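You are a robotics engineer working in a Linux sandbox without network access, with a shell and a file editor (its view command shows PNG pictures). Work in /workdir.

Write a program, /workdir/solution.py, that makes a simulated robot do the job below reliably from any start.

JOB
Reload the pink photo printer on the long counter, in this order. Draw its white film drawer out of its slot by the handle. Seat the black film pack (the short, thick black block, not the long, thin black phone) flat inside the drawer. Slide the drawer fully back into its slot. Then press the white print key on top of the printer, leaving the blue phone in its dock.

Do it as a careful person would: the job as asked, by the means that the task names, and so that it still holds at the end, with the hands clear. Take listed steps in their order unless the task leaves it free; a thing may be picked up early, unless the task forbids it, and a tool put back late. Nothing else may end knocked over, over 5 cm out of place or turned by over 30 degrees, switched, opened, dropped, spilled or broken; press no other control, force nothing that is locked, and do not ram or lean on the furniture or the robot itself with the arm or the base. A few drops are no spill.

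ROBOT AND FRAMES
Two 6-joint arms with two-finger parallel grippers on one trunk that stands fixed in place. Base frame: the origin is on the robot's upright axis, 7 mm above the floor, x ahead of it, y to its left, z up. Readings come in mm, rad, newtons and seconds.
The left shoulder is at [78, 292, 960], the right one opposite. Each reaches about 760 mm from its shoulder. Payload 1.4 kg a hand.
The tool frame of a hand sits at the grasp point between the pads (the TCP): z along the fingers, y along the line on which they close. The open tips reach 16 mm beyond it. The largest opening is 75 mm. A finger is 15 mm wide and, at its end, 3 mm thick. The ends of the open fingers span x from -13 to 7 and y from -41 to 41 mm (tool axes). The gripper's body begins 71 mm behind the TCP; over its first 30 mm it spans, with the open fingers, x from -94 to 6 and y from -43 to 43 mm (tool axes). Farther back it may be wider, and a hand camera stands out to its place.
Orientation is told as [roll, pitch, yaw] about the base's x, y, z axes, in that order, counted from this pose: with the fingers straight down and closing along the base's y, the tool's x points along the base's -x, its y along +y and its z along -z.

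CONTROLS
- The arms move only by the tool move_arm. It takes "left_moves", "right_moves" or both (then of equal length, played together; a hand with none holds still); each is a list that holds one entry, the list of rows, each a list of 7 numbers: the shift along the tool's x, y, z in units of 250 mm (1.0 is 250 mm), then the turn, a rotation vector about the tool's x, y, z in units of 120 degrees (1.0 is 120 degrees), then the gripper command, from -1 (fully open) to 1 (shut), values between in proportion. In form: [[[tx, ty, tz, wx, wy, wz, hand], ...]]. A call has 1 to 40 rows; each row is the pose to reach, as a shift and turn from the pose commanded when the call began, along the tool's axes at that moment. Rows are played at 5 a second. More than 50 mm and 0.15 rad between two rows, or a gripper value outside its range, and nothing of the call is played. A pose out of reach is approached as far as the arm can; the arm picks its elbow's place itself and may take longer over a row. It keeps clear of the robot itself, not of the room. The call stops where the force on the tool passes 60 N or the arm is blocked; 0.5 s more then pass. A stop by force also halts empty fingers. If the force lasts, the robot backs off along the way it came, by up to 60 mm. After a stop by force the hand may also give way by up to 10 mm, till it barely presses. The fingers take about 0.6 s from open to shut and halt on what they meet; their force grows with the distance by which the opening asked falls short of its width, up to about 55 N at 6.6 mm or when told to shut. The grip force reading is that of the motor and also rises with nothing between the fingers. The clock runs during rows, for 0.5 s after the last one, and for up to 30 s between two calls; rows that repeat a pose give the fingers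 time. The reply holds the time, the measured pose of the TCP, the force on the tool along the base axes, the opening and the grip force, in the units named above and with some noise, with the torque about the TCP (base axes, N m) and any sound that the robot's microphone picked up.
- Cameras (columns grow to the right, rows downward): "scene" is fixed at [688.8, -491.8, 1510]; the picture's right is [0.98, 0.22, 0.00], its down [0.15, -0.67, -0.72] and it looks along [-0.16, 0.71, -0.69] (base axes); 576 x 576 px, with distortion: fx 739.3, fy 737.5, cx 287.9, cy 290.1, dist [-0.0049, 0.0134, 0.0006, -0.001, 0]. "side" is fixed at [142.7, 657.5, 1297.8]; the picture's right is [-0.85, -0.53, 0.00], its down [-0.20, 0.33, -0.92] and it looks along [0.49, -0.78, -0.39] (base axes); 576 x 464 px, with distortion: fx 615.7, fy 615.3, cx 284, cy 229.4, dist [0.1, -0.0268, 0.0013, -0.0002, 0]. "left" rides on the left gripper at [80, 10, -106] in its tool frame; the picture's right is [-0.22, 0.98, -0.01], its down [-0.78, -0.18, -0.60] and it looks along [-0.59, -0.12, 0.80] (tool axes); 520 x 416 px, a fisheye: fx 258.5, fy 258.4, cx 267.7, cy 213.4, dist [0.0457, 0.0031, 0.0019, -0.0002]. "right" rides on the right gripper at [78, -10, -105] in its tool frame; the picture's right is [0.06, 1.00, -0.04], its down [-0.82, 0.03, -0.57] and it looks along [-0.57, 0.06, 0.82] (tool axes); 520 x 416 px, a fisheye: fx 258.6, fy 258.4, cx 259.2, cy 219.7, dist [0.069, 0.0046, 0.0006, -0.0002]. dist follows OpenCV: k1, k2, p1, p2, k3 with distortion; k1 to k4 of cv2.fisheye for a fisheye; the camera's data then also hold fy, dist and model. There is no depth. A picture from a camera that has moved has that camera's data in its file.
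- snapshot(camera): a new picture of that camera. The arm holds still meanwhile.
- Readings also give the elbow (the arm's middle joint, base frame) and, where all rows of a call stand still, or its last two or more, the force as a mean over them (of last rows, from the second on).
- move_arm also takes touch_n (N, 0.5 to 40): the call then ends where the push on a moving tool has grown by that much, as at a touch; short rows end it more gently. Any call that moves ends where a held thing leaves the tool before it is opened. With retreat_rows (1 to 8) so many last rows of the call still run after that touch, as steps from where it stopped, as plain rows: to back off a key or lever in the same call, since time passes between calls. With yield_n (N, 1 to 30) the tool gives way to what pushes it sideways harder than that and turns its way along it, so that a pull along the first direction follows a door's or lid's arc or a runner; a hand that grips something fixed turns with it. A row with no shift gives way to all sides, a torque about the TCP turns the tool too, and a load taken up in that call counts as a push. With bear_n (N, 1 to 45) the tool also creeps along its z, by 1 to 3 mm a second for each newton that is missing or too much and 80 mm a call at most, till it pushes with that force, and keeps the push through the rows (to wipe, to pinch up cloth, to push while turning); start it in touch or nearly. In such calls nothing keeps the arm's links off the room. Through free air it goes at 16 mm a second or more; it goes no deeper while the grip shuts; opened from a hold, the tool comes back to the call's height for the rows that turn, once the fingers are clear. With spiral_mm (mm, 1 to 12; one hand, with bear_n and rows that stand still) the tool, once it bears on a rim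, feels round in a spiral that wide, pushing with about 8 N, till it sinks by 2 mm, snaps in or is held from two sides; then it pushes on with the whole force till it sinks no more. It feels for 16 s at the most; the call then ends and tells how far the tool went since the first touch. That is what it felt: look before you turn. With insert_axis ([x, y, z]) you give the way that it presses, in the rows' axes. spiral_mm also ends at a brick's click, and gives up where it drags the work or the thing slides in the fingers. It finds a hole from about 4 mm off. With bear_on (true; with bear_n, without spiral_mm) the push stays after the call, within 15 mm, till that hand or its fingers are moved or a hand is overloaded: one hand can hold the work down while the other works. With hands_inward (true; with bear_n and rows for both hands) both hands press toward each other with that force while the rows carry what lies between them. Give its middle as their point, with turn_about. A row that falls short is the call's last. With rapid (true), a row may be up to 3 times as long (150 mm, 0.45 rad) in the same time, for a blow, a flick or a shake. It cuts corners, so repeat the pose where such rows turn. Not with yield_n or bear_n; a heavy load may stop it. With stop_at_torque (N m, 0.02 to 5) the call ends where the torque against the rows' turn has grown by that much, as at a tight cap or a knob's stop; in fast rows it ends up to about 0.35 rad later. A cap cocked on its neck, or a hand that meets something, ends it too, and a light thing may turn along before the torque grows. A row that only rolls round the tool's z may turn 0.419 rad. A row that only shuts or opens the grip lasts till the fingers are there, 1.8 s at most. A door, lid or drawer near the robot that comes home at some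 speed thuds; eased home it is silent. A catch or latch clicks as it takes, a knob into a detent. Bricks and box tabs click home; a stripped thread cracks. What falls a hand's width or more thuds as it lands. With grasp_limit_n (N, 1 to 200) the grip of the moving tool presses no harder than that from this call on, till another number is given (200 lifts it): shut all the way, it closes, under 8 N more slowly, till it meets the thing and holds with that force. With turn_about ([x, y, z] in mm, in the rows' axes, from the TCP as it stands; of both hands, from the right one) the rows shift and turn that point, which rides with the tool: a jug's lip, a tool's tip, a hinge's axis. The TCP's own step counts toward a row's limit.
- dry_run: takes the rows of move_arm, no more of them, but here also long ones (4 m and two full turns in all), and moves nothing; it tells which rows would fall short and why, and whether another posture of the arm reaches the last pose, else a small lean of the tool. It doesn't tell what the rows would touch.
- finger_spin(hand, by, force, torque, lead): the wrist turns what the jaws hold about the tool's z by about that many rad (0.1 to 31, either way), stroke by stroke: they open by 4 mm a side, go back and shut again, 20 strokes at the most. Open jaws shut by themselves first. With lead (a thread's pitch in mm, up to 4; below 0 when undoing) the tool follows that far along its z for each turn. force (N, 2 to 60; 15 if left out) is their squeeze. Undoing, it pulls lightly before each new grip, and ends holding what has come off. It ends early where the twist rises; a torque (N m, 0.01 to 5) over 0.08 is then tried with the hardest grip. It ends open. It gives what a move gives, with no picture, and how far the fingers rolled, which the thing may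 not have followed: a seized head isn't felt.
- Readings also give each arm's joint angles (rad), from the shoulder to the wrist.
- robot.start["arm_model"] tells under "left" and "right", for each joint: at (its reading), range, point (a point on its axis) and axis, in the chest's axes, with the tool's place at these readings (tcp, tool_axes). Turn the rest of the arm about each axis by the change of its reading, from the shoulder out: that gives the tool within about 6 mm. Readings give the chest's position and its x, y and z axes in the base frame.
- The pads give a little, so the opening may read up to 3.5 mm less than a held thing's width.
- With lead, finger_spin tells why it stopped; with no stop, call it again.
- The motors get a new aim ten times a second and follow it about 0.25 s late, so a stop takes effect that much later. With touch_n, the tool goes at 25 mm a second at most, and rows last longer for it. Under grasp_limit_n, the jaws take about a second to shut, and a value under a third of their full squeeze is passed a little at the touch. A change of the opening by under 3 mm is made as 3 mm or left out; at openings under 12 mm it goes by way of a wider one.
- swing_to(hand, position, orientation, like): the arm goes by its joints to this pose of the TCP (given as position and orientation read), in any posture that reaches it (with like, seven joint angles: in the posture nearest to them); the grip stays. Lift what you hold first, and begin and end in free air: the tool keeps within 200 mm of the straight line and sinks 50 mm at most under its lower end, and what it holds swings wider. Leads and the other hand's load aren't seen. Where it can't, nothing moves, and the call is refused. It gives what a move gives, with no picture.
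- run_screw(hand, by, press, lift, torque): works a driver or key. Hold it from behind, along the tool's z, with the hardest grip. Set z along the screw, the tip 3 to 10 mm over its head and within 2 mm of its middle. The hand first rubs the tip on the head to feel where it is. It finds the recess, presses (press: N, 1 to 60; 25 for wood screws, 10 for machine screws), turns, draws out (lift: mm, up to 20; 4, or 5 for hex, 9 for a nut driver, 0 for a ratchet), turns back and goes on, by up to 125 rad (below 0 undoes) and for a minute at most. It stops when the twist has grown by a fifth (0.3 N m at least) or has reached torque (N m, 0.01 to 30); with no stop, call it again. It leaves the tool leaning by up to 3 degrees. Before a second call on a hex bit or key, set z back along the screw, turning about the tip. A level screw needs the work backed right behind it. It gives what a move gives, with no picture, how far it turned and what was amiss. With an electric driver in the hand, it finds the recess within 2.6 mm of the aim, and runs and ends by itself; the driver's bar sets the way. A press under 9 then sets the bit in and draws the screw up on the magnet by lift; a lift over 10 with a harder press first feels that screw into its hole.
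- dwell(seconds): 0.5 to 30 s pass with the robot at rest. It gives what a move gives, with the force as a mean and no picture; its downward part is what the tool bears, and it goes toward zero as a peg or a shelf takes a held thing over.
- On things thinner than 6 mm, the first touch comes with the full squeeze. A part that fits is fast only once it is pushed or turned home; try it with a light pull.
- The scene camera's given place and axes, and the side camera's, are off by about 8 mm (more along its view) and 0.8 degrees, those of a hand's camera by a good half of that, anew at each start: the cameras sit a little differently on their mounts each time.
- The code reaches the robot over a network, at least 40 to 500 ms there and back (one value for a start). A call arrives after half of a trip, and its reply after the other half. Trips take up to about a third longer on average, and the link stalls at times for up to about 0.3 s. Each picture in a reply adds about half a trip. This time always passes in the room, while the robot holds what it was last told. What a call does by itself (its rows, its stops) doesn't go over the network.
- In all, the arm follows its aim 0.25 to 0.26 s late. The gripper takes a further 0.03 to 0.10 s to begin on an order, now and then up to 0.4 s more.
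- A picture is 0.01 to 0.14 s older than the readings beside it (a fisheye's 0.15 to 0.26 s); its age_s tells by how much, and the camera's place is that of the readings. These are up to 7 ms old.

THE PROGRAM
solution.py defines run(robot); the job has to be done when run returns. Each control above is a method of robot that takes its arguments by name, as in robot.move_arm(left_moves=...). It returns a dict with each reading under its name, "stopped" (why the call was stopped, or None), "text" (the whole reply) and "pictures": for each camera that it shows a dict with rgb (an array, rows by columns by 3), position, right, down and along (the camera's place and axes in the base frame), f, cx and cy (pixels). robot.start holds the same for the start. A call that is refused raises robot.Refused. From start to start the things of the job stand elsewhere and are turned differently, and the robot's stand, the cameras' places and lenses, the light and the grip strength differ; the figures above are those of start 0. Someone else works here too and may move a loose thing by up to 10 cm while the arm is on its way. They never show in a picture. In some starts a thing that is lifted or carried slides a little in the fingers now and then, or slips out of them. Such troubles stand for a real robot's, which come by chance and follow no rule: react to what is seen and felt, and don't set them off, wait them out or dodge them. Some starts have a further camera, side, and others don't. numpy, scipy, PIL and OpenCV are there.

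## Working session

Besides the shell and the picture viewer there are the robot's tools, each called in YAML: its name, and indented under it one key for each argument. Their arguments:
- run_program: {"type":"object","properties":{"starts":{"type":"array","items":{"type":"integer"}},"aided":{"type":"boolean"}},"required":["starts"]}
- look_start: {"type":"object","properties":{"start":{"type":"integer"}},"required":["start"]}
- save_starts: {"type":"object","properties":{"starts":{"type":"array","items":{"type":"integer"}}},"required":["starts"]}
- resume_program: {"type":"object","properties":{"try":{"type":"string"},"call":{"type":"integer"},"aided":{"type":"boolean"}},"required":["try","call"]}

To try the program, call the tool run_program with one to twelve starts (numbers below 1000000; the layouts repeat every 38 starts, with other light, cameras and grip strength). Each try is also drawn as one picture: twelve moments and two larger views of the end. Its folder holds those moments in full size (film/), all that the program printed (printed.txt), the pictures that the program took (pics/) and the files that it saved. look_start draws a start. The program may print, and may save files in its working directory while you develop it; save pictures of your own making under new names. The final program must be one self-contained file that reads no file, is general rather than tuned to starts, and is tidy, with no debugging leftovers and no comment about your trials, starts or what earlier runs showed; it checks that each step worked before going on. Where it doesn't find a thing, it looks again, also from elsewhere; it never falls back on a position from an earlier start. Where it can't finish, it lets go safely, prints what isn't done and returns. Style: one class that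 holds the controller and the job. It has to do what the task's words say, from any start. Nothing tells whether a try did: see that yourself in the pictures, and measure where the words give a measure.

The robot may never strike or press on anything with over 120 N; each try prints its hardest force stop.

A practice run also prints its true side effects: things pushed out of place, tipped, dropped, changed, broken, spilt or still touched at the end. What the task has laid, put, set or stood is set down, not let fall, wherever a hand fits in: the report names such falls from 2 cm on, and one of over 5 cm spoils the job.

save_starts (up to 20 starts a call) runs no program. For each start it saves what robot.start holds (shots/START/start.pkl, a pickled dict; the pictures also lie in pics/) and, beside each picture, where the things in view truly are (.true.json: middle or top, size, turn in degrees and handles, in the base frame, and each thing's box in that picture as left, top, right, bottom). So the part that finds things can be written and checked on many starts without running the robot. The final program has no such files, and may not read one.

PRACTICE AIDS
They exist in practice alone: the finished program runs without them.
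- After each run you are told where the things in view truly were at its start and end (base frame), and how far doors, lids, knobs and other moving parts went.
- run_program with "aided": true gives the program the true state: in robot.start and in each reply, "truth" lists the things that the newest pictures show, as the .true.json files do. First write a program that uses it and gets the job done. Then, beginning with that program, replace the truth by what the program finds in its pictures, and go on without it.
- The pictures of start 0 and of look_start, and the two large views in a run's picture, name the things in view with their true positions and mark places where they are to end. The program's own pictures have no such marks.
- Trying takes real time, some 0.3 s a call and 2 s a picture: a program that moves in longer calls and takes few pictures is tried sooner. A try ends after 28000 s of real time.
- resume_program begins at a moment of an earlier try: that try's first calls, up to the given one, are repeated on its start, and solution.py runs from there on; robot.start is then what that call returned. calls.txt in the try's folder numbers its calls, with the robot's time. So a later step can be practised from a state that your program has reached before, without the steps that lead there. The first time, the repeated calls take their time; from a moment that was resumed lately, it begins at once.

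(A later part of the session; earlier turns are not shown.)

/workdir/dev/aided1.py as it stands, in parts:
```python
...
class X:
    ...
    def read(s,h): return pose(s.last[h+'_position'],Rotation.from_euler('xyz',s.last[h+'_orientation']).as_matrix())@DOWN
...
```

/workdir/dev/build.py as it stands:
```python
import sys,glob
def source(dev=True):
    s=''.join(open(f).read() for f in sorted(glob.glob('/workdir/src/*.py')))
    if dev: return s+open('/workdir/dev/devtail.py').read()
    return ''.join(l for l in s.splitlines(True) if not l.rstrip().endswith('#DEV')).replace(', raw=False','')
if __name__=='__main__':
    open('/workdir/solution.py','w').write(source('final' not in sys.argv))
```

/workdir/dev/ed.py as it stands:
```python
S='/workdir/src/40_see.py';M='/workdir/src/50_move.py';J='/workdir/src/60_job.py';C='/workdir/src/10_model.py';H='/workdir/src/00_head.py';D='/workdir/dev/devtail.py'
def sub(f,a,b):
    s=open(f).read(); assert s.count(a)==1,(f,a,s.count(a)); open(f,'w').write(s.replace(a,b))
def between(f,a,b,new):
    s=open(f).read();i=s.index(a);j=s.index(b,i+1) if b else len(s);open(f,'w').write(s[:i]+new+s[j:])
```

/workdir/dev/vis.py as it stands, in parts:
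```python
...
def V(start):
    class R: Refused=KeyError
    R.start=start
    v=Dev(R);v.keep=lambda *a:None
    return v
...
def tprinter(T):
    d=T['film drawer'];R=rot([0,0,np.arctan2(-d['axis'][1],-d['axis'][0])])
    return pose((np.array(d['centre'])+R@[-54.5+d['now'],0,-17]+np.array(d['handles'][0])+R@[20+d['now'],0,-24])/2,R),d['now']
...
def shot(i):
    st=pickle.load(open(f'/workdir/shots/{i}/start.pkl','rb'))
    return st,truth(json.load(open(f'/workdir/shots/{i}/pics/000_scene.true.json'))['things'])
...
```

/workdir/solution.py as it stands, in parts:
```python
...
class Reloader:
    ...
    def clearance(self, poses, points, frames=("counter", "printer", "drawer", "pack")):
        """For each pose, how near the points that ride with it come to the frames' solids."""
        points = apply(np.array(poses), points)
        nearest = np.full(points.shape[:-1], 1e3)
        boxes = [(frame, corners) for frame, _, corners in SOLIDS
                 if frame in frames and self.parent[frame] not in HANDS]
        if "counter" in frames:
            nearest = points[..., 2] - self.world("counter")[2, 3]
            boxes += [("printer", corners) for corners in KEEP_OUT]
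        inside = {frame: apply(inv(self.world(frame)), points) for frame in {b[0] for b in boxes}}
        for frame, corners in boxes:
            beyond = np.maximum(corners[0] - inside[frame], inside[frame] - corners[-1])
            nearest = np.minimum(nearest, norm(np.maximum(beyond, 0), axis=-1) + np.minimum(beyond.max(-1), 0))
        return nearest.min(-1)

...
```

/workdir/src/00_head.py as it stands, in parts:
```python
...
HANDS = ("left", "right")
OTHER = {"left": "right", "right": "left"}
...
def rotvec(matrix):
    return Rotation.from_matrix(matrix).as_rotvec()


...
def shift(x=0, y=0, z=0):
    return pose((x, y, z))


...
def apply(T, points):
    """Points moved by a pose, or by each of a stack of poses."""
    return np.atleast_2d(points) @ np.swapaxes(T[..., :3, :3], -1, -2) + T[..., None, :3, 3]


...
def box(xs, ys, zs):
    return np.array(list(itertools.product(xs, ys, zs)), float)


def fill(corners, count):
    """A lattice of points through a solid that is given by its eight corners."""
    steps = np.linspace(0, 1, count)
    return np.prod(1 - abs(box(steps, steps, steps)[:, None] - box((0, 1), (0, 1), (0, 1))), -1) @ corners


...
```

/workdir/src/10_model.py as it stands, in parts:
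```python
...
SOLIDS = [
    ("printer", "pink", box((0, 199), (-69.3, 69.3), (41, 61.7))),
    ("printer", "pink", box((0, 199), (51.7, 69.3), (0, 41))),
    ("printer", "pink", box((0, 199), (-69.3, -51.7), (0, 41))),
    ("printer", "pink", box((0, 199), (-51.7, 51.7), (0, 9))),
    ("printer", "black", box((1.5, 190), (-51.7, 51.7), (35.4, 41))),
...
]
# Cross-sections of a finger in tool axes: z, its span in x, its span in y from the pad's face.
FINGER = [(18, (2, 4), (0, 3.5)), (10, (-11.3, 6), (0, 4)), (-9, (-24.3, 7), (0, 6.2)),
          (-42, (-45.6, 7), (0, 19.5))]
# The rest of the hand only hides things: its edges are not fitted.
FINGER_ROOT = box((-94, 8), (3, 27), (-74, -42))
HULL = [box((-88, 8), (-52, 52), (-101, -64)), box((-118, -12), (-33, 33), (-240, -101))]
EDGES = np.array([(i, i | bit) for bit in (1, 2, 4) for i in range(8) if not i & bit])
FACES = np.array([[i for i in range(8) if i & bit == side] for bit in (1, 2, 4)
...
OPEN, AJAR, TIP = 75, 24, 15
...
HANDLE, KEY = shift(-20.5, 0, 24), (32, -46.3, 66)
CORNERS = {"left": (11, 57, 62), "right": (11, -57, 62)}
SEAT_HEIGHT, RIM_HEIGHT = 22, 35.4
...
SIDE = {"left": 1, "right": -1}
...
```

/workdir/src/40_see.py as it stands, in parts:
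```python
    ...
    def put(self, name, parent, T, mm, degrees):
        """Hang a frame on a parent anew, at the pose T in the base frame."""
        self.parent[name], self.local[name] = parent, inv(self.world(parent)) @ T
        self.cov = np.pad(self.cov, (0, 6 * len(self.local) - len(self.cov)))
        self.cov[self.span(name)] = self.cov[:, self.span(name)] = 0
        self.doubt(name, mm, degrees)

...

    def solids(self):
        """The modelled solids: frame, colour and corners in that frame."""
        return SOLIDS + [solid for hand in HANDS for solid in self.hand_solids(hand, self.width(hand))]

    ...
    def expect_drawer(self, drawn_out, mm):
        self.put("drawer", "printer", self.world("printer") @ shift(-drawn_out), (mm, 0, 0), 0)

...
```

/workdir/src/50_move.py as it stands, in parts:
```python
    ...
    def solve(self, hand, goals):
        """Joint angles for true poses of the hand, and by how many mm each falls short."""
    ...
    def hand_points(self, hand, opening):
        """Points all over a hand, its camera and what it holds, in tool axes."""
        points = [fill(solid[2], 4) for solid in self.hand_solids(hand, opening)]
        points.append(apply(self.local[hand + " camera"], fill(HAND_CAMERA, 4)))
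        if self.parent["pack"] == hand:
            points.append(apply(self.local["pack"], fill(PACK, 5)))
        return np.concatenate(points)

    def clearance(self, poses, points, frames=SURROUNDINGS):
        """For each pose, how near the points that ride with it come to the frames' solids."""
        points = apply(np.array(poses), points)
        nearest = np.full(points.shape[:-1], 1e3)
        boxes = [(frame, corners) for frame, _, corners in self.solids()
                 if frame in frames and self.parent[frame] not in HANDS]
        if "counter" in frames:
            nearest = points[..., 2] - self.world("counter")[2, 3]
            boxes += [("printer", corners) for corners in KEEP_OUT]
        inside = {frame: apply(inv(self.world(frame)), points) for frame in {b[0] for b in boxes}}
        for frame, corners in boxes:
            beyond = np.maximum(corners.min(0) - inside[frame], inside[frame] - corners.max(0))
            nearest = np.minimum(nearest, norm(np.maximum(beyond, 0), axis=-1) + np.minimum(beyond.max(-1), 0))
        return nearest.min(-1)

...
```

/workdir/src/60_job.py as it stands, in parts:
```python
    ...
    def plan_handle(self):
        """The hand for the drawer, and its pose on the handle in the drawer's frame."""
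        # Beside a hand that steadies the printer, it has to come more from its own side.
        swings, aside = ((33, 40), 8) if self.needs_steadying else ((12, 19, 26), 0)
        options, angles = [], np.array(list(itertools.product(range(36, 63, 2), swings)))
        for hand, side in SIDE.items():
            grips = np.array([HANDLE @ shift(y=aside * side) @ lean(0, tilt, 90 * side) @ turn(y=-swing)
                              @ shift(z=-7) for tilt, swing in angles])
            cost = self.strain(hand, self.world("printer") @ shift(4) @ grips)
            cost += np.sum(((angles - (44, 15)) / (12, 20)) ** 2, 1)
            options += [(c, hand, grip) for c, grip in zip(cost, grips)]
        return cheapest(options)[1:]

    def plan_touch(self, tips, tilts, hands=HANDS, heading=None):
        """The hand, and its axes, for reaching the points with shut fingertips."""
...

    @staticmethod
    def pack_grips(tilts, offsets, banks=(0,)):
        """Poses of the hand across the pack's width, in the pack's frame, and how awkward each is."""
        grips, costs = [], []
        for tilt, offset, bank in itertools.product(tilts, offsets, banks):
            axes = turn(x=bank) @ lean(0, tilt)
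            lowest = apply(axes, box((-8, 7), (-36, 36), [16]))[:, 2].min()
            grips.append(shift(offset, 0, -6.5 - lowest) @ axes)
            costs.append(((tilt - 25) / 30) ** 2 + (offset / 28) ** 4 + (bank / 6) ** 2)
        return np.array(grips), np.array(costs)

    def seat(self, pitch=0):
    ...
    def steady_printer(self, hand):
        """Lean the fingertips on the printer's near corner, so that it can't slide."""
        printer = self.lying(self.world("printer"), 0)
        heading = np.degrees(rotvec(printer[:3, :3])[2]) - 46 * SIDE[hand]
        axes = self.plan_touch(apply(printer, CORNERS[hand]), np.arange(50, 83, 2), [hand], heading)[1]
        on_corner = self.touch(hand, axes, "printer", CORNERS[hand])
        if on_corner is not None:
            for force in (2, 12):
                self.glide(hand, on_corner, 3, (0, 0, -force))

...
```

View /workdir/view/a.png

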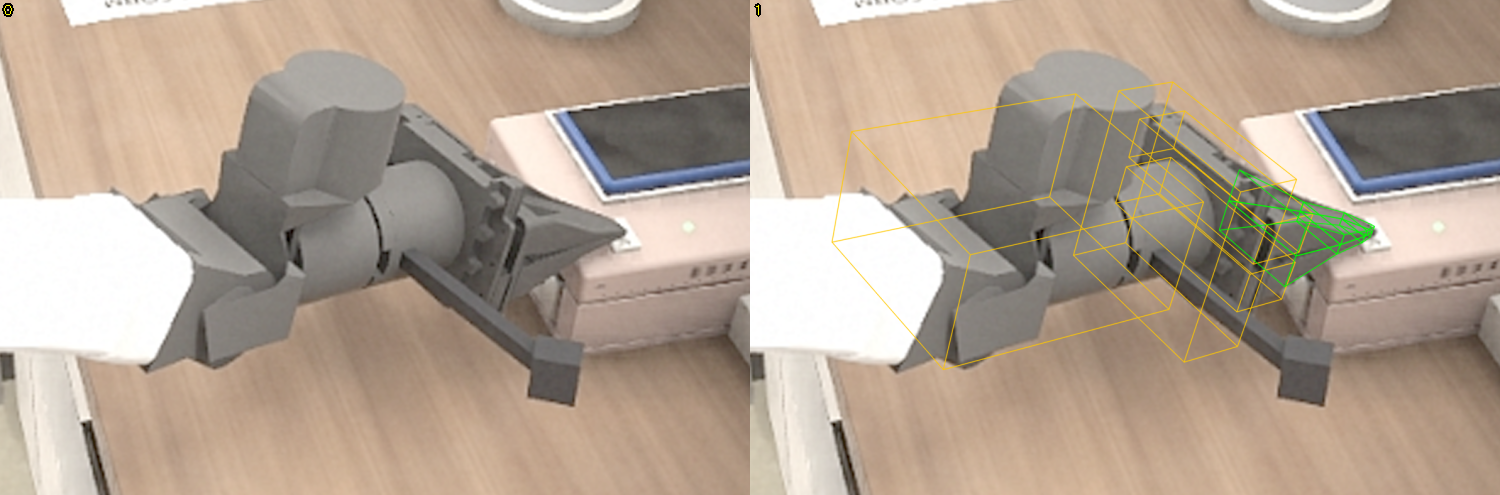

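```bash
cd /workdir/dev && python3 - <<'E'
from ed import *
between(C,'# Cross-sections of a finger','EDGES =','''# Cross-sections of a finger in tool axes: z, its span in x, its span in y from the pad's face.
FINGER = [(18, (2, 4), (0, 3.5)), (10, (-11.3, 6), (0, 4)), (-9, (-24.3, 7), (0, 6.2)),
          (-42, (-45.6, 7), (0, 19.5))]
# The rest of the hand only hides things: its edges are not fitted.
FINGER_ROOT = [(-42, (-52, 8), (0, 27)), (-74, (-94, 8), (0, 27))]
HULL = [box((-94, 8), (-50, 50), (-101, -66)), box((-110, -12), (-33, 33), (-240, -101))]
''')
between(S,'    @staticmethod\n    def hand_solids','    def solids','''    @staticmethod
    def hand_solids(hand, opening):
        solids = [(hand, "hull", corners) for corners in HULL]
        for colour, sections in (("finger", FINGER), ("hull", FINGER_ROOT)):
            for side, pair in itertools.product((-1, 1), zip(sections[1:], sections)):
                corners = [(xs[i], side * (opening / 2 + ys[j]), z)
                           for i in (0, 1) for j in (0, 1) for z, xs, ys in pair]
                solids.append((hand, colour, np.array(corners, float)))
        return solids

''')
sub(M,'''        boxes = [(frame, corners) for frame, _, corners in self.solids()
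                 if frame in frames and self.parent[frame] not in HANDS]
''','''        boxes = [(frame, corners) for frame, _, corners in SOLIDS
                 if frame in frames and self.parent[frame] not in HANDS]
        boxes += [(hand, corners) for hand in HANDS if hand in frames for corners in HULL]
''')
E
cat > tbrace.py <<'E'
from vis import *
from scipy.spatial import cKDTree
def dense(v,h,o): return np.concatenate([fill(s[2],16) for s in v.hand_solids(h,o)])
for i in (0,4,6,7,14,15,18):
  for H in (40,46,52):
    st,T=shot(i);v=V(st);P,now=tprinter(T)
    v.put('counter',None,shift(z=P[2,3]),0,0);v.put('printer','counter',P,0,0);v.expect_drawer(0,0)
    v.needs_steadying=True
    h,g=v.plan_handle();o=OTHER[h]
    ax=v.plan_touch(apply(P,CORNERS[o]),np.arange(50,83,2),[o],np.degrees(rotvec(P[:3,:3])[2])-H*SIDE[o])[1]
    B=shift(*apply(P,CORNERS[o])[0])@ax@shift(z=-TIP)
    q,m=v.solve(o,[B,shift(z=14)@B]);qh,mh=v.solve(h,[P@g,P@shift(-110)@g])
    t=cKDTree(apply(B,dense(v,o,0)));c=np.array([t.query(apply(P@shift(-x)@g,dense(v,h,AJAR)))[0].min() for x in (0,30,60,110)])
    c2=v.clearance([P@g],v.hand_points(h,AJAR),('printer','drawer','counter'))
    c3=cKDTree(apply(P,fill(SOLIDS[8][2],12))).query(apply(B,dense(v,o,0)))[0].min()
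    print('%2d'%i,H,P[:3,3].round(),h[0],'t%d'%(np.degrees(np.arccos(-g[2,2]))),qh[0],'| brace t%d'%(np.degrees(np.arccos(-ax[2,2]))),q[0],m,'clear',c.round(),c2,'key %.1f'%c3)
E
python3 tbrace.py
```

```text
 0 40 [723.  92. 793.] l t52 [ 0.3  1.1  1.1  0.1  1.2 -1.3] | brace t68 [ 0.4  1.3  0.8 -0.1  1.3 -1.7] [0. 0.] clear [ 2.  0.  5. 28.] [0.4] key 6.3
 0 46 [723.  92. 793.] l t52 [ 0.3  1.1  1.1  0.1  1.2 -1.3] | brace t72 [ 0.4  1.3  0.9 -0.3  1.1 -1.7] [0. 0.] clear [13.  5. 20. 41.] [0.4] key 6.4
 0 52 [723.  92. 793.] l t52 [ 0.3  1.1  1.1  0.1  1.2 -1.3] | brace t78 [ 0.4  1.4  0.8 -0.4  1.  -1.7] [0. 0.] clear [27. 22. 31. 57.] [0.4] key 6.6
 4 40 [740.  36. 805.] l t54 [ 0.4  1.2  0.8  0.2  1.3 -1.3] | brace t68 [ 0.4  1.2  0.9 -0.2  1.2 -1.7] [0. 0.] clear [ 1.  1.  4. 31.] [0.5] key 6.3
 4 46 [740.  36. 805.] l t54 [ 0.4  1.2  0.8  0.2  1.3 -1.3] | brace t76 [ 0.3  1.3  1.  -0.4  1.1 -1.7] [0. 0.] clear [14.  9. 24. 45.] [0.5] key 6.5
 4 52 [740.  36. 805.] l t54 [ 0.4  1.2  0.8  0.2  1.3 -1.3] | brace t82 [ 0.3  1.3  0.9 -0.5  0.9 -1.7] [0. 0.] clear [29. 26. 35. 62.] [0.5] key 6.7
 6 40 [740.  -7. 804.] r t57 [ 0.4  1.3  0.8  0.1  1.3 -1.3] | brace t65 [ 0.3  1.2  1.  -0.2  1.2 -1.7] [0. 0.] clear [ 1.  0.  3. 36.] [0.8] key 88.6
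 6 46 [740.  -7. 804.] r t57 [ 0.4  1.3  0.8  0.1  1.3 -1.3] | brace t74 [ 0.3  1.2  1.1 -0.4  1.1 -1.7] [0. 0.] clear [14.  8. 23. 49.] [0.8] key 90.4
 6 52 [740.  -7. 804.] r t57 [ 0.4  1.3  0.8  0.1  1.3 -1.3] | brace t80 [ 0.3  1.3  1.1 -0.6  0.9 -1.7] [0. 0.] clear [28. 24. 38. 64.] [0.8] key 91.4
 7 40 [732. -46. 795.] r t52 [ 0.4  1.2  0.9  0.1  1.4 -1.2] | brace t72 [ 0.3  1.3  0.9 -0.3  1.1 -1.7] [0. 0.] clear [ 2.  1.  7. 28.] [0.4] key 89.1
 7 46 [732. -46. 795.] r t52 [ 0.4  1.2  0.9  0.1  1.4 -1.2] | brace t80 [ 0.3  1.3  0.9 -0.5  1.  -1.7] [0. 0.] clear [16. 12. 24. 47.] [0.4] key 90.9
 7 52 [732. -46. 795.] r t52 [ 0.4  1.2  0.9  0.1  1.4 -1.2] | brace t82 [ 0.3  1.4  0.8 -0.5  0.8 -1.7] [0. 0.] clear [29. 26. 34. 61.] [0.4] key 91.5
14 40 [742.  61. 791.] l t54 [ 0.3  1.2  0.9  0.1  1.2 -1.4] | brace t65 [ 0.4  1.3  0.8 -0.1  1.3 -1.7] [0. 0.] clear [ 1.  1.  3. 31.] [0.5] key 6.2
14 46 [742.  61. 791.] l t54 [ 0.3  1.2  0.9  0.1  1.2 -1.4] | brace t68 [ 0.4  1.3  0.8 -0.1  1.2 -1.7] [0. 0.] clear [12.  2. 18. 43.] [0.5] key 6.3
14 52 [742.  61. 791.] l t54 [ 0.3  1.2  0.9  0.1  1.2 -1.4] | brace t76 [ 0.3  1.3  0.9 -0.4  1.1 -1.7] [0. 0.] clear [26. 21. 32. 57.] [0.5] key 6.6
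15 40 [705. 150. 795.] l t52 [ 0.2  0.9  1.4 -0.1  1.2 -1.3] | brace t74 [ 0.5  1.4  0.7 -0.3  1.3 -1.6] [0. 0.] clear [ 3.  3.  8. 29.] [0.4] key 6.5
15 46 [705. 150. 795.] l t52 [ 0.2  0.9  1.4 -0.1  1.2 -1.3] | brace t76 [ 0.5  1.4  0.7 -0.3  1.2 -1.7] [0. 0.] clear [15.  8. 21. 43.] [0.4] key 6.5
15 52 [705. 150. 795.] l t52 [ 0.2  0.9  1.4 -0.1  1.2 -1.3] | brace t80 [ 0.5  1.5  0.7 -0.4  1.  -1.7] [0. 0.] clear [28. 24. 32. 59.] [0.4] key 6.7
18 40 [720. 162. 799.] l t52 [ 0.2  1.   1.3  0.   1.2 -1.4] | brace t82 [ 0.5  1.6  0.4 -0.3  1.3 -1.6] [3.9 0. ] clear [ 5.  3. 14. 34.] [0.4] key 6.8
18 46 [720. 162. 799.] l t52 [ 0.2  1.   1.3  0.   1.2 -1.4] | brace t82 [ 0.5  1.6  0.4 -0.3  1.2 -1.6] [12.2  6.8] clear [16. 14. 26. 48.] [0.4] key 6.7
18 52 [720. 162. 799.] l t52 [ 0.2  1.   1.3  0.   1.2 -1.4] | brace t82 [ 0.5  1.7  0.4 -0.2  1.  -1.7] [21.3 18.7] clear [29. 26. 34. 61.] [0.4] key 6.7
```

```bash
cd /workdir/dev && python3 - <<'E'
from ed import *
sub(J,'((33, 40), 8) if','((46,), 9) if')
sub(J,'- 46 * SIDE[hand]','- 42 * SIDE[hand]')
sub(C,'{"left": (11, 57, 62), "right": (11, -57, 62)}','{"left": (11, 58, 62), "right": (11, -58, 62)}')
E
sed -i 's/for H in (40,46,52)/for H in (42,)/; s/for i in (0,4,6,7,14,15,18)/for i in (0,1,4,5,6,7,8,12,14,15,18)/' tbrace.py; python3 tbrace.py
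```

```text
 0 42 [723.  92. 793.] l t60 [ 0.2  1.1  1.1 -0.   1.  -1.3] | brace t68 [ 0.4  1.3  0.8 -0.1  1.2 -1.7] [0. 0.] clear [27. 23. 36. 50.] [1.] key 6.4
 1 42 [693.  96. 805.] l t60 [ 0.2  1.   1.4 -0.2  1.  -1.3] | brace t65 [ 0.5  1.2  1.  -0.2  1.2 -1.7] [0. 0.] clear [25. 21. 34. 51.] [1.] key 6.3
 4 42 [740.  36. 805.] l t61 [ 0.3  1.2  0.9  0.1  1.  -1.3] | brace t70 [ 0.3  1.2  0.9 -0.2  1.2 -1.7] [0. 0.] clear [28. 25. 38. 49.] [1.2] key 6.4
 5 42 [701. -11. 796.] l t60 [ 0.4  1.2  1.   0.   1.  -1.3] | brace t64 [ 0.3  1.   1.4 -0.3  1.3 -1.7] [0. 0.] clear [24. 20. 33. 52.] [1.] key 6.3
 6 42 [740.  -7. 804.] r t63 [ 0.3  1.3  0.8  0.   1.  -1.3] | brace t68 [ 0.3  1.2  1.1 -0.2  1.2 -1.7] [0. 0.] clear [25. 27. 37. 50.] [1.5] key 90.1
 7 42 [732. -46. 795.] r t60 [ 0.3  1.2  1.  -0.   1.1 -1.2] | brace t76 [ 0.3  1.3  1.  -0.4  1.1 -1.7] [0. 0.] clear [32. 30. 41. 47.] [1.] key 90.7
 8 42 [730.  97. 806.] l t60 [ 0.2  1.1  1.1  0.   1.  -1.3] | brace t72 [ 0.4  1.3  0.8 -0.2  1.2 -1.7] [0. 0.] clear [29. 26. 39. 48.] [1.] key 6.5
12 42 [729. -30. 796.] r t60 [ 0.3  1.2  1.  -0.   1.1 -1.2] | brace t76 [ 0.3  1.3  1.  -0.4  1.  -1.7] [0. 0.] clear [32. 30. 41. 47.] [1.] key 90.7
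14 42 [742.  61. 791.] l t61 [ 0.2  1.3  0.9  0.1  0.9 -1.4] | brace t65 [ 0.4  1.3  0.8 -0.1  1.3 -1.7] [0. 0.] clear [25. 22. 35. 51.] [1.2] key 6.3
15 42 [705. 150. 795.] l t60 [ 0.1  1.   1.4 -0.1  0.9 -1.4] | brace t74 [ 0.5  1.4  0.7 -0.3  1.3 -1.7] [0. 0.] clear [31. 28. 40. 47.] [1.] key 6.6
18 42 [720. 162. 799.] l t60 [ 0.1  1.   1.3 -0.1  0.9 -1.4] | brace t82 [ 0.5  1.6  0.4 -0.3  1.3 -1.6] [3.8 0. ] clear [35. 34. 44. 45.] [1.] key 6.9
```

```bash
cd /workdir && python3 dev/build.py && python3 -c "import ast;ast.parse(open('solution.py').read())"
```

```text
(no output)
```

run_program:
  starts: [13,8,4]

```text
start 13: the program ran to its end; ended at 590 s after 343 calls; force stops 3, the hardest at 139 N; side effects: none; picture: runs/014_start13/film.png
truly, at the start (base frame, mm): film drawer middle [767.0, 88.0, 817.0], slid to 0.0 (shut 0.0, open 110.0); film pack middle [590.0, -108.0, 808.0], turned -109.0 degrees; photo printer print key middle [747.0, 40.0, 863.0], slid to -0.0 (shut 0.0, open 3.0)
truly, at the end (base frame, mm): film drawer middle [704.0, 98.0, 817.0], slid to 79.2 (shut 0.0, open 110.0); film pack middle [703.0, 98.0, 821.0], turned -83.0 degrees; film drawer top [707.0, 98.0, 812.0], turned -83.0 degrees; photo printer print key middle [764.0, 59.0, 863.0], slid to -0.0 (shut 0.0, open 3.0); trip form middle [541.0, 489.0, 800.0], its own corners [[601.0, 602.0, 800.0], [455.0, 583.0, 800.0], [482.0, 375.0, 800.0], [628.0, 394.0, 800.0]], 100% lying open; card pouch middle [593.0, -471.0, 800.0], turned 95.0 degrees; mobile phone middle [612.0, -349.0, 804.0], turned 95.0 degrees; card pouch middle [605.0, -600.0, 800.0], turned 95.0 degrees; paper stack middle [537.0, 749.0, 805.0], turned 0.0 degrees
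truly, parts that move: film drawer slides from 0 (shut) to 110 (open) mm: 0 at the start, 0 to 110 on the way, 79.2 at the end; photo printer print key slides from 0 (shut) to 3 (open) mm: -0 at the start, -0 to -0 on the way, -0 at the end; second counter top drawer slides from 0 (shut) to 448 (open) mm: 0 at the start, 0 to 0 on the way, 0 at the end; printer bed slides from -50 (shut) to 65 (open) mm: 0 at the start, 0 to 0 on the way, 0 at the end; printer gantry slides from 0 (shut) to 66 (open) mm: 0.1 at the start, 0.1 to 0.1 on the way, 0.1 at the end; print head slides from -65 (shut) to 80 (open) mm: 0 at the start, 0 to 0 on the way, 0 at the end; second counter middle drawer slides from 0 (shut) to 448 (open) mm: 0 at the start, 0 to 0 on the way, 0 at the end
Done: find the printer and the pack
Done: draw out the drawer
Done: seat the film pack
Not done: shut the drawer, press the print key (the drawer stays 79 mm out)
calls 343 pics 128 cpu 23 P [728.1 97.2 796.3 6.6] out 79.4 K drawer [57.0 0.00 22.0] [-0.00 0.00 0.00]

start 8: the program ran to its end; ended at 267 s after 169 calls; force stops 1, the hardest at 60 N; side effects: photo printer was pushed out of place; photo printer print is still touched; picture: runs/014_start8/film.png
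truly, at the start (base frame, mm): film drawer middle [784.0, 101.0, 823.0], slid to 0.0 (shut 0.0, open 110.0); film pack middle [543.0, -156.0, 815.0], turned 76.0 degrees; photo printer print key middle [764.0, 54.0, 869.0], slid to -0.0 (shut 0.0, open 3.0); mobile phone middle [615.0, -335.0, 810.0], turned 96.0 degrees; card pouch middle [603.0, -455.0, 806.0], turned 95.0 degrees; card pouch middle [614.0, -584.0, 806.0], turned 95.0 degrees
truly, at the end (base frame, mm): film drawer middle [786.0, 170.0, 850.0], slid to 0.6 (shut 0.0, open 110.0); film pack middle [788.0, 185.0, 849.0], turned 67.0 degrees; film drawer top [789.0, 167.0, 846.0], turned -113.0 degrees; photo printer print key middle [756.0, 157.0, 910.0], slid to -0.0 (shut 0.0, open 3.0); photo printer middle [819.0, 126.0, 879.0], turned -113.0 degrees; mobile phone middle [854.0, 188.0, 885.0], turned 67.0 degrees; charging pad middle [857.0, 405.0, 813.0], turned -85.0 degrees; photo printer cord middle [1011.0, 87.0, 849.0]; card pouch middle [603.0, -455.0, 806.0], turned 95.0 degrees; mobile phone middle [615.0, -335.0, 810.0], turned 96.0 degrees; charging pad plug middle [1090.0, 317.0, 891.0], turned -85.0 degrees; photo printer plug middle [1109.0, 68.0, 891.0], turned -86.0 degrees; card pouch middle [614.0, -584.0, 806.0], turned 95.0 degrees; second counter top drawer middle [735.0, -143.0, 614.0], slid to 0.0 (shut 0.0, open 448.0); laminator cord middle [992.0, 511.0, 816.0]
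truly, parts that move: film drawer slides from 0 (shut) to 110 (open) mm: 0 at the start, 0 to 110 on the way, 0.6 at the end; photo printer print key slides from 0 (shut) to 3 (open) mm: -0 at the start, -0 to 3 on the way, -0 at the end; printer bed slides from -50 (shut) to 65 (open) mm: 0 at the start, 0 to 0 on the way, 0 at the end; second counter top drawer slides from 0 (shut) to 448 (open) mm: 0 at the start, 0 to 0 on the way, 0 at the end; printer gantry slides from 0 (shut) to 66 (open) mm: 0.1 at the start, 0.1 to 0.1 on the way, 0.1 at the end; print head slides from -65 (shut) to 80 (open) mm: 0 at the start, 0 to 0 on the way, 0 at the end; filament printer switch slides from 0 (shut) to 12 (open) mm: 0 at the start, 0 to 0 on the way, 0 at the end
Done: find the printer and the pack
Done: draw out the drawer
Done: seat the film pack
Done: shut the drawer
Done: press the print key
calls 169 pics 67 cpu 15 P [740.2 101.9 805.4 0.90] out 0.90 K drawer [56.9 0.00 22.0] [-0.00 0.00 -0.00]

start 4: the program ran to its end; ended at 203 s after 133 calls; force stops 0; side effects: none; picture: runs/014_start4/film.png
truly, at the start (base frame, mm): film drawer middle [794.0, 38.0, 822.0], slid to 0.0 (shut 0.0, open 110.0); film pack middle [562.0, -168.0, 814.0], turned -12.0 degrees; photo printer print key middle [773.0, -9.0, 868.0], slid to -0.0 (shut 0.0, open 3.0); trip form middle [585.0, 448.0, 805.0], its own corners [[650.0, 559.0, 805.0], [502.0, 546.0, 805.0], [521.0, 337.0, 805.0], [668.0, 350.0, 805.0]], 100% lying open
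truly, at the end (base frame, mm): film drawer middle [795.0, 39.0, 822.0], slid to 0.5 (shut 0.0, open 110.0); film pack middle [797.0, 41.0, 827.0], turned -88.0 degrees; photo printer print key middle [774.0, -8.0, 868.0], slid to -0.0 (shut 0.0, open 3.0); trip form middle [585.0, 448.0, 805.0], its own corners [[650.0, 559.0, 805.0], [502.0, 546.0, 805.0], [521.0, 337.0, 805.0], [668.0, 350.0, 805.0]], 100% lying open; mobile phone middle [614.0, -383.0, 809.0], turned 85.0 degrees; card pouch middle [605.0, -559.0, 805.0], turned 135.0 degrees; card pouch middle [622.0, -672.0, 805.0], turned 77.0 degrees; paper stack middle [592.0, 709.0, 811.0], turned -2.0 degrees
truly, parts that move: film drawer slides from 0 (shut) to 110 (open) mm: 0 at the start, 0 to 108.8 on the way, 0.5 at the end; photo printer print key slides from 0 (shut) to 3 (open) mm: -0 at the start, -0 to 3 on the way, -0 at the end; second counter top drawer slides from 0 (shut) to 448 (open) mm: 42.9 at the start, 42.9 to 42.9 on the way, 42.9 at the end; printer bed slides from -50 (shut) to 65 (open) mm: 0 at the start, 0 to 0 on the way, 0 at the end; printer gantry slides from 0 (shut) to 66 (open) mm: 0.1 at the start, 0.1 to 0.1 on the way, 0.1 at the end
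Done: find the printer and the pack
Done: draw out the drawer
Done: seat the film pack
Done: shut the drawer
Done: press the print key
calls 133 pics 52 cpu 10 P [746.5 36.9 806.4 2.2] out 0.92 K drawer [56.3 -0.00 22.0] [0.00 0.00 0.00]
```

```bash
cd /workdir && grep -n "haul\|!!\|travel\|at handle\|steer\|SEATED\| NO " runs/014_start13/notes.txt | grep -v "stops so far: [0-9]\]" | cut -d: -f2- | cut -c1-170 | head -120
```

```text
0 0s travel right [490.0 -170.0 1010.0] [130]
2 5s travel left [490.0 170.0 1010.0] [166]
4 8s travel right [340.0 -410.0 1010.0] [165]
5 12s travel left [656.1 88.0 886.7] [20]
11 21s steer [0.84 0.38]
12 24s at handle [-0.83 -1.1 0.18]
17 28s haul -12.0 1.5 lag 8.2 slid -1.4 out 0.62
20 32s travel left [340.0 410.0 1010.0] [-1]
21 39s travel right [703.1 -2.0 911.0] [0]
25 49s steer [0.44 0.29]
28 54s travel left [663.6 128.3 875.3] [6]
32 64s steer [2.1 0.47]
34 67s at handle [-0.37 0.58 0.66]
39 72s haul -12.0 5.6 lag 4.6 slid -1.2 out 5.3
42 75s haul -25.0 7.9 lag 2.0 slid -1.3 out 27.9
45 79s haul -25.0 8.9 lag 0.74 slid -1.4 out 51.6
48 83s haul -25.0 9.3 lag -0.34 slid -1.5 out 76.2
51 86s haul -25.0 9.1 lag 0.07 slid -1.7 out 100.5
54 89s haul -12.0 9.2 lag 1.3 slid -1.7 out 110.4
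58 96s travel right [340.0 -410.0 1010.0] [-5 -5 -5 2]
59 106s travel left [564.2 -98.8 881.1] [-19 9]
61 111s   fit left pack NO 0.25 81 K counter [-132.1 -184.4 9.0] [0.00 -0.00 -22.0]
62 111s   fit left pack NO 0.40 62 K counter [-132.1 -184.3 9.0] [0.00 -0.00 -22.0]
63 111s travel left [340.0 410.0 1010.0] [27]
64 120s travel right [621.1 -95.1 881.0] [26]
72 133s steer [1.9 0.46]
75 139s travel right [520.9 -84.4 835.8] [6]
81 147s travel right [340.0 -410.0 1010.0] [7]
82 152s travel left [514.5 -82.5 881.7] [25]
88 162s steer [1.6 0.28]
91 169s travel left [641.1 80.4 870.8] [-8 0]
98 178s steer [2.0 0.26]
100 179s steer [1.3 0.35]
102 181s steer [1.00 0.25]
105 187s travel left [606.8 78.8 919.2] [10]
107 188s SEATED? 1.1 1.0 0.62
107 188s travel left [340.0 410.0 1010.0] [45]
108 194s travel right [697.7 0.72 910.5] [0]
113 205s steer [2.6 0.39]
116 211s travel left [549.9 125.7 874.7] [14]
123 223s steer [2.2 0.70]
125 227s at handle [0.71 -1.8 1.1]
130 231s haul 12.0 9.2 lag -6.8 slid 15.2 out 109.7
133 235s haul -15.2 4 lag 0.67 slid 5.7 out 109.4
137 242s travel left [340.0 410.0 1010.0] [0]
138 249s travel right [703.7 2.0 906.3] [10]
144 255s steer [1.5 0.60]
147 260s travel left [555.7 127.7 874.5] [15]
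155 274s steer [1.6 0.51]
156 276s at handle [0.51 -0.70 -0.36]
161 281s haul 12.0 5.8 lag 1.6 slid 6.8 out 102.9
164 285s haul 25.0 6.6 lag 2.6 slid 6.9 out 87.3
165 285s !! move_arm stopped in row 8 (right hand): the force on the tool passed its limit at 84 N (the readings are from after the stop); the commanded pose is now the m
166 288s !! swing_to None [stops so far: 1, the hardest at 84 N]
168 289s haul 25.0 7.9 lag -0.17 slid 28.4 out 80.4
169 289s !! move_arm None [stops so far: 1, the hardest at 84 N]
171 293s haul -28.4 4 lag -1.5 slid 0.63 out 80.4
172 293s !! move_arm None [stops so far: 1, the hardest at 84 N]
173 295s !! move_arm None [stops so far: 1, the hardest at 84 N]
174 297s !! move_arm stopped in row 3 (right hand): the force on the tool passed its limit at 79 N (the readings are from after the stop); the commanded pose is now the m
175 298s !! swing_to None [stops so far: 2, the hardest at 84 N]
176 299s travel left [340.0 410.0 1010.0] [0]
177 299s !! move_arm None [stops so far: 2, the hardest at 84 N]
177 307s travel right [705.7 5.7 904.6] [1]
178 307s !! move_arm None [stops so far: 2, the hardest at 84 N]
180 308s !! move_arm None [stops so far: 2, the hardest at 84 N]
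181 311s steer [0.83 0.41]
182 311s !! move_arm None [stops so far: 2, the hardest at 84 N]
183 313s !! move_arm None [stops so far: 2, the hardest at 84 N]
184 314s !! move_arm None [stops so far: 2, the hardest at 84 N]
184 316s travel left [585.8 131.3 874.0] [15]
185 316s !! move_arm None [stops so far: 2, the hardest at 84 N]
187 323s !! move_arm None [stops so far: 2, the hardest at 84 N]
188 326s !! move_arm None [stops so far: 2, the hardest at 84 N]
189 327s !! move_arm None [stops so far: 2, the hardest at 84 N]
190 329s !! move_arm None [stops so far: 2, the hardest at 84 N]
191 330s !! move_arm None [stops so far: 2, the hardest at 84 N]
193 331s !! move_arm None [stops so far: 2, the hardest at 84 N]
194 333s steer [1.7 0.78]
195 333s !! move_arm None [stops so far: 2, the hardest at 84 N]
196 335s !! move_arm None [stops so far: 2, the hardest at 84 N]
197 337s !! move_arm None [stops so far: 2, the hardest at 84 N]
197 338s at handle [2.5 -4.8 1.6]
198 338s !! move_arm None [stops so far: 2, the hardest at 84 N]
200 340s !! move_arm stopped in row 7 (right hand): the force on the tool passed its limit at 139 N (the readings are from after the stop); the commanded pose is now the 
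201 343s !! swing_to None [stops so far: 3, the hardest at 139 N]
203 344s haul 12.0 7.8 lag -8.4 slid 20.5 out 80.0
204 344s !! move_arm None [stops so far: 3, the hardest at 139 N]
206 347s haul -20.5 4 lag -2.2 slid -0.17 out 80.2
207 347s !! move_arm None [stops so far: 3, the hardest at 139 N]
208 349s !! move_arm None [stops so far: 3, the hardest at 139 N]
209 351s !! move_arm None [stops so far: 3, the hardest at 139 N]
210 354s travel left [340.0 410.0 1010.0] [0]
211 354s !! move_arm None [stops so far: 3, the hardest at 139 N]
211 362s travel right [708.4 6.6 903.0] [13]
212 362s !! move_arm None [stops so far: 3, the hardest at 139 N]
214 363s !! move_arm None [stops so far: 3, the hardest at 139 N]
215 368s !! move_arm None [stops so far: 3, the hardest at 139 N]
216 370s !! move_arm None [stops so far: 3, the hardest at 139 N]
217 371s !! move_arm None [stops so far: 3, the hardest at 139 N]
218 372s !! move_arm None [stops so far: 3, the hardest at 139 N]
220 374s !! move_arm None [stops so far: 3, the hardest at 139 N]
221 377s !! move_arm None [stops so far: 3, the hardest at 139 N]
222 378s !! move_arm None [stops so far: 3, the hardest at 139 N]
223 380s !! move_arm None [stops so far: 3, the hardest at 139 N]
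224 381s !! move_arm None [stops so far: 3, the hardest at 139 N]
226 382s !! move_arm None [stops so far: 3, the hardest at 139 N]
227 386s !! move_arm None [stops so far: 3, the hardest at 139 N]
228 387s !! move_arm None [stops so far: 3, the hardest at 139 N]
229 389s !! move_arm None [stops so far: 3, the hardest at 139 N]
230 390s !! move_arm None [stops so far: 3, the hardest at 139 N]
231 391s steer [79.3 14.4]
231 391s travel left [587.6 130.5 873.8] [15]
232 391s !! move_arm None [stops so far: 3, the hardest at 139 N]
234 399s !! move_arm None [stops so far: 3, the hardest at 139 N]
235 401s steer [1.2 0.47]
236 401s !! move_arm None [stops so far: 3, the hardest at 139 N]
236 403s at handle [0.66 0.00 0.43]
237 403s !! move_arm None [stops so far: 3, the hardest at 139 N]
239 406s !! move_arm None [stops so far: 3, the hardest at 139 N]
```

```bash
cd /workdir && grep "haul\|!!" runs/014_start8/notes.txt | cut -c1-250; tail -24 runs/014_start8/notes.txt | cut -c1-170
```

```text
20 28s haul -12.0 1.5 lag 6.6 slid -3.2 out 3.3
43 71s haul -12.0 4.8 lag 1.4 slid -0.26 out 14.2
46 74s haul -25.0 5.5 lag 0.85 slid -0.35 out 39.5
49 77s haul -25.0 6.0 lag 0.79 slid -0.39 out 63.0
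52 80s haul -25.0 6.4 lag 0.49 slid -0.46 out 86.9
55 83s haul -25.0 6.6 lag 1.4 slid -0.97 out 109.6
134 215s haul 12.0 6.6 lag -1.7 slid 0.12 out 98.9
137 218s haul 25.0 5.8 lag 1.5 slid 0.36 out 75.8
140 221s haul 25.0 6.5 lag 0.19 slid 0.53 out 52.5
143 224s haul 25.0 6.6 lag 0.28 slid 0.58 out 26.5
144 224s !! move_arm None [heard: thud]
146 227s haul 25.0 6.7 lag 1.8 slid 1.9 out 0.34
165 258s !! move_arm None [heard: click]
168 263s !! move_arm stopped in row 15 (left hand): the force on the tool passed its limit at 60 N (the readings are from after the stop); the commanded pose is now the measured one [stops so far: 1, the hardest at 60 N stopped in row 15 (left hand):
169 266s !! swing_to None [stops so far: 1, the hardest at 60 N]
150 234s travel right [340.0 -410.0 1010.0] [-20 -20 -20 -10 7]
151 242s travel left [740.8 72.4 922.6] [-21 -10 -4 2]
153 246s   fit left printer OK 0.70 399 P [740.8 101.6 805.3 0.93] out 0.89 arm [0.51 3.5 10.1]
154 247s     glide left [761.3 62.0 891.4] err [0.29 -0.15 2.0] 0.37 q 0.69 w 0.00
155 247s   fit left printer OK 0.64 444 P [740.0 101.8 805.4 0.91] out 0.88 arm [5.2 2.7 7.3]
159 252s     trim 4 err [-0.82 -0.20 0.14] 0.63
160 252s   fit left printer OK 0.72 416 P [740.2 101.9 805.4 0.90] out 0.90 arm [3.9 2.5 7.2]
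160 252s steer [2.3 0.66]
161 254s     glide left [760.7 62.3 879.5] err [-0.51 0.28 0.28] 0.24 q 0.77 w 0.00
162 256s     glide left [760.7 62.3 877.5] err [-0.61 0.28 0.78] 0.31 q 0.77 w 0.00
162 256s key 1 [-0.63 0.28 0.74] 
163 257s     glide left [760.7 62.3 877.5] err [-0.11 0.38 -0.82] 0.14 q 0.77 w 0.00
163 257s key 2.5 [-0.12 0.35 -0.82] 
164 258s     glide left [760.7 62.3 877.5] err [-0.61 -0.22 -2.0] 0.13 q 0.77 w 0.00
164 258s key 4.5 [-0.63 -0.22 -2.1] 
165 258s !! move_arm None [heard: click]
165 259s     glide left [760.7 62.3 877.5] err [-1.1 0.38 -4.2] 0.36 q 0.77 w 0.00
165 259s key 7 [-1.1 0.39 -4.3] heard: click
166 260s     glide left [760.7 62.3 877.5] err [-2.0 0.88 -7.7] 1.1 q 0.77 w 0.00
166 260s key 10 [-2.1 0.89 -8.0] heard: click
167 263s     glide left [750.6 67.3 919.0] err [-2.3 5.3 -32.7] 3.4 q 0.85 w 0.00
167 263s travel left [340.0 410.0 1010.0] [-7 0]
168 263s !! move_arm stopped in row 15 (left hand): the force on the tool passed its limit at 60 N (the readings are from after the stop); the commanded pose is now the m
169 266s !! swing_to None [stops so far: 1, the hardest at 60 N]
```

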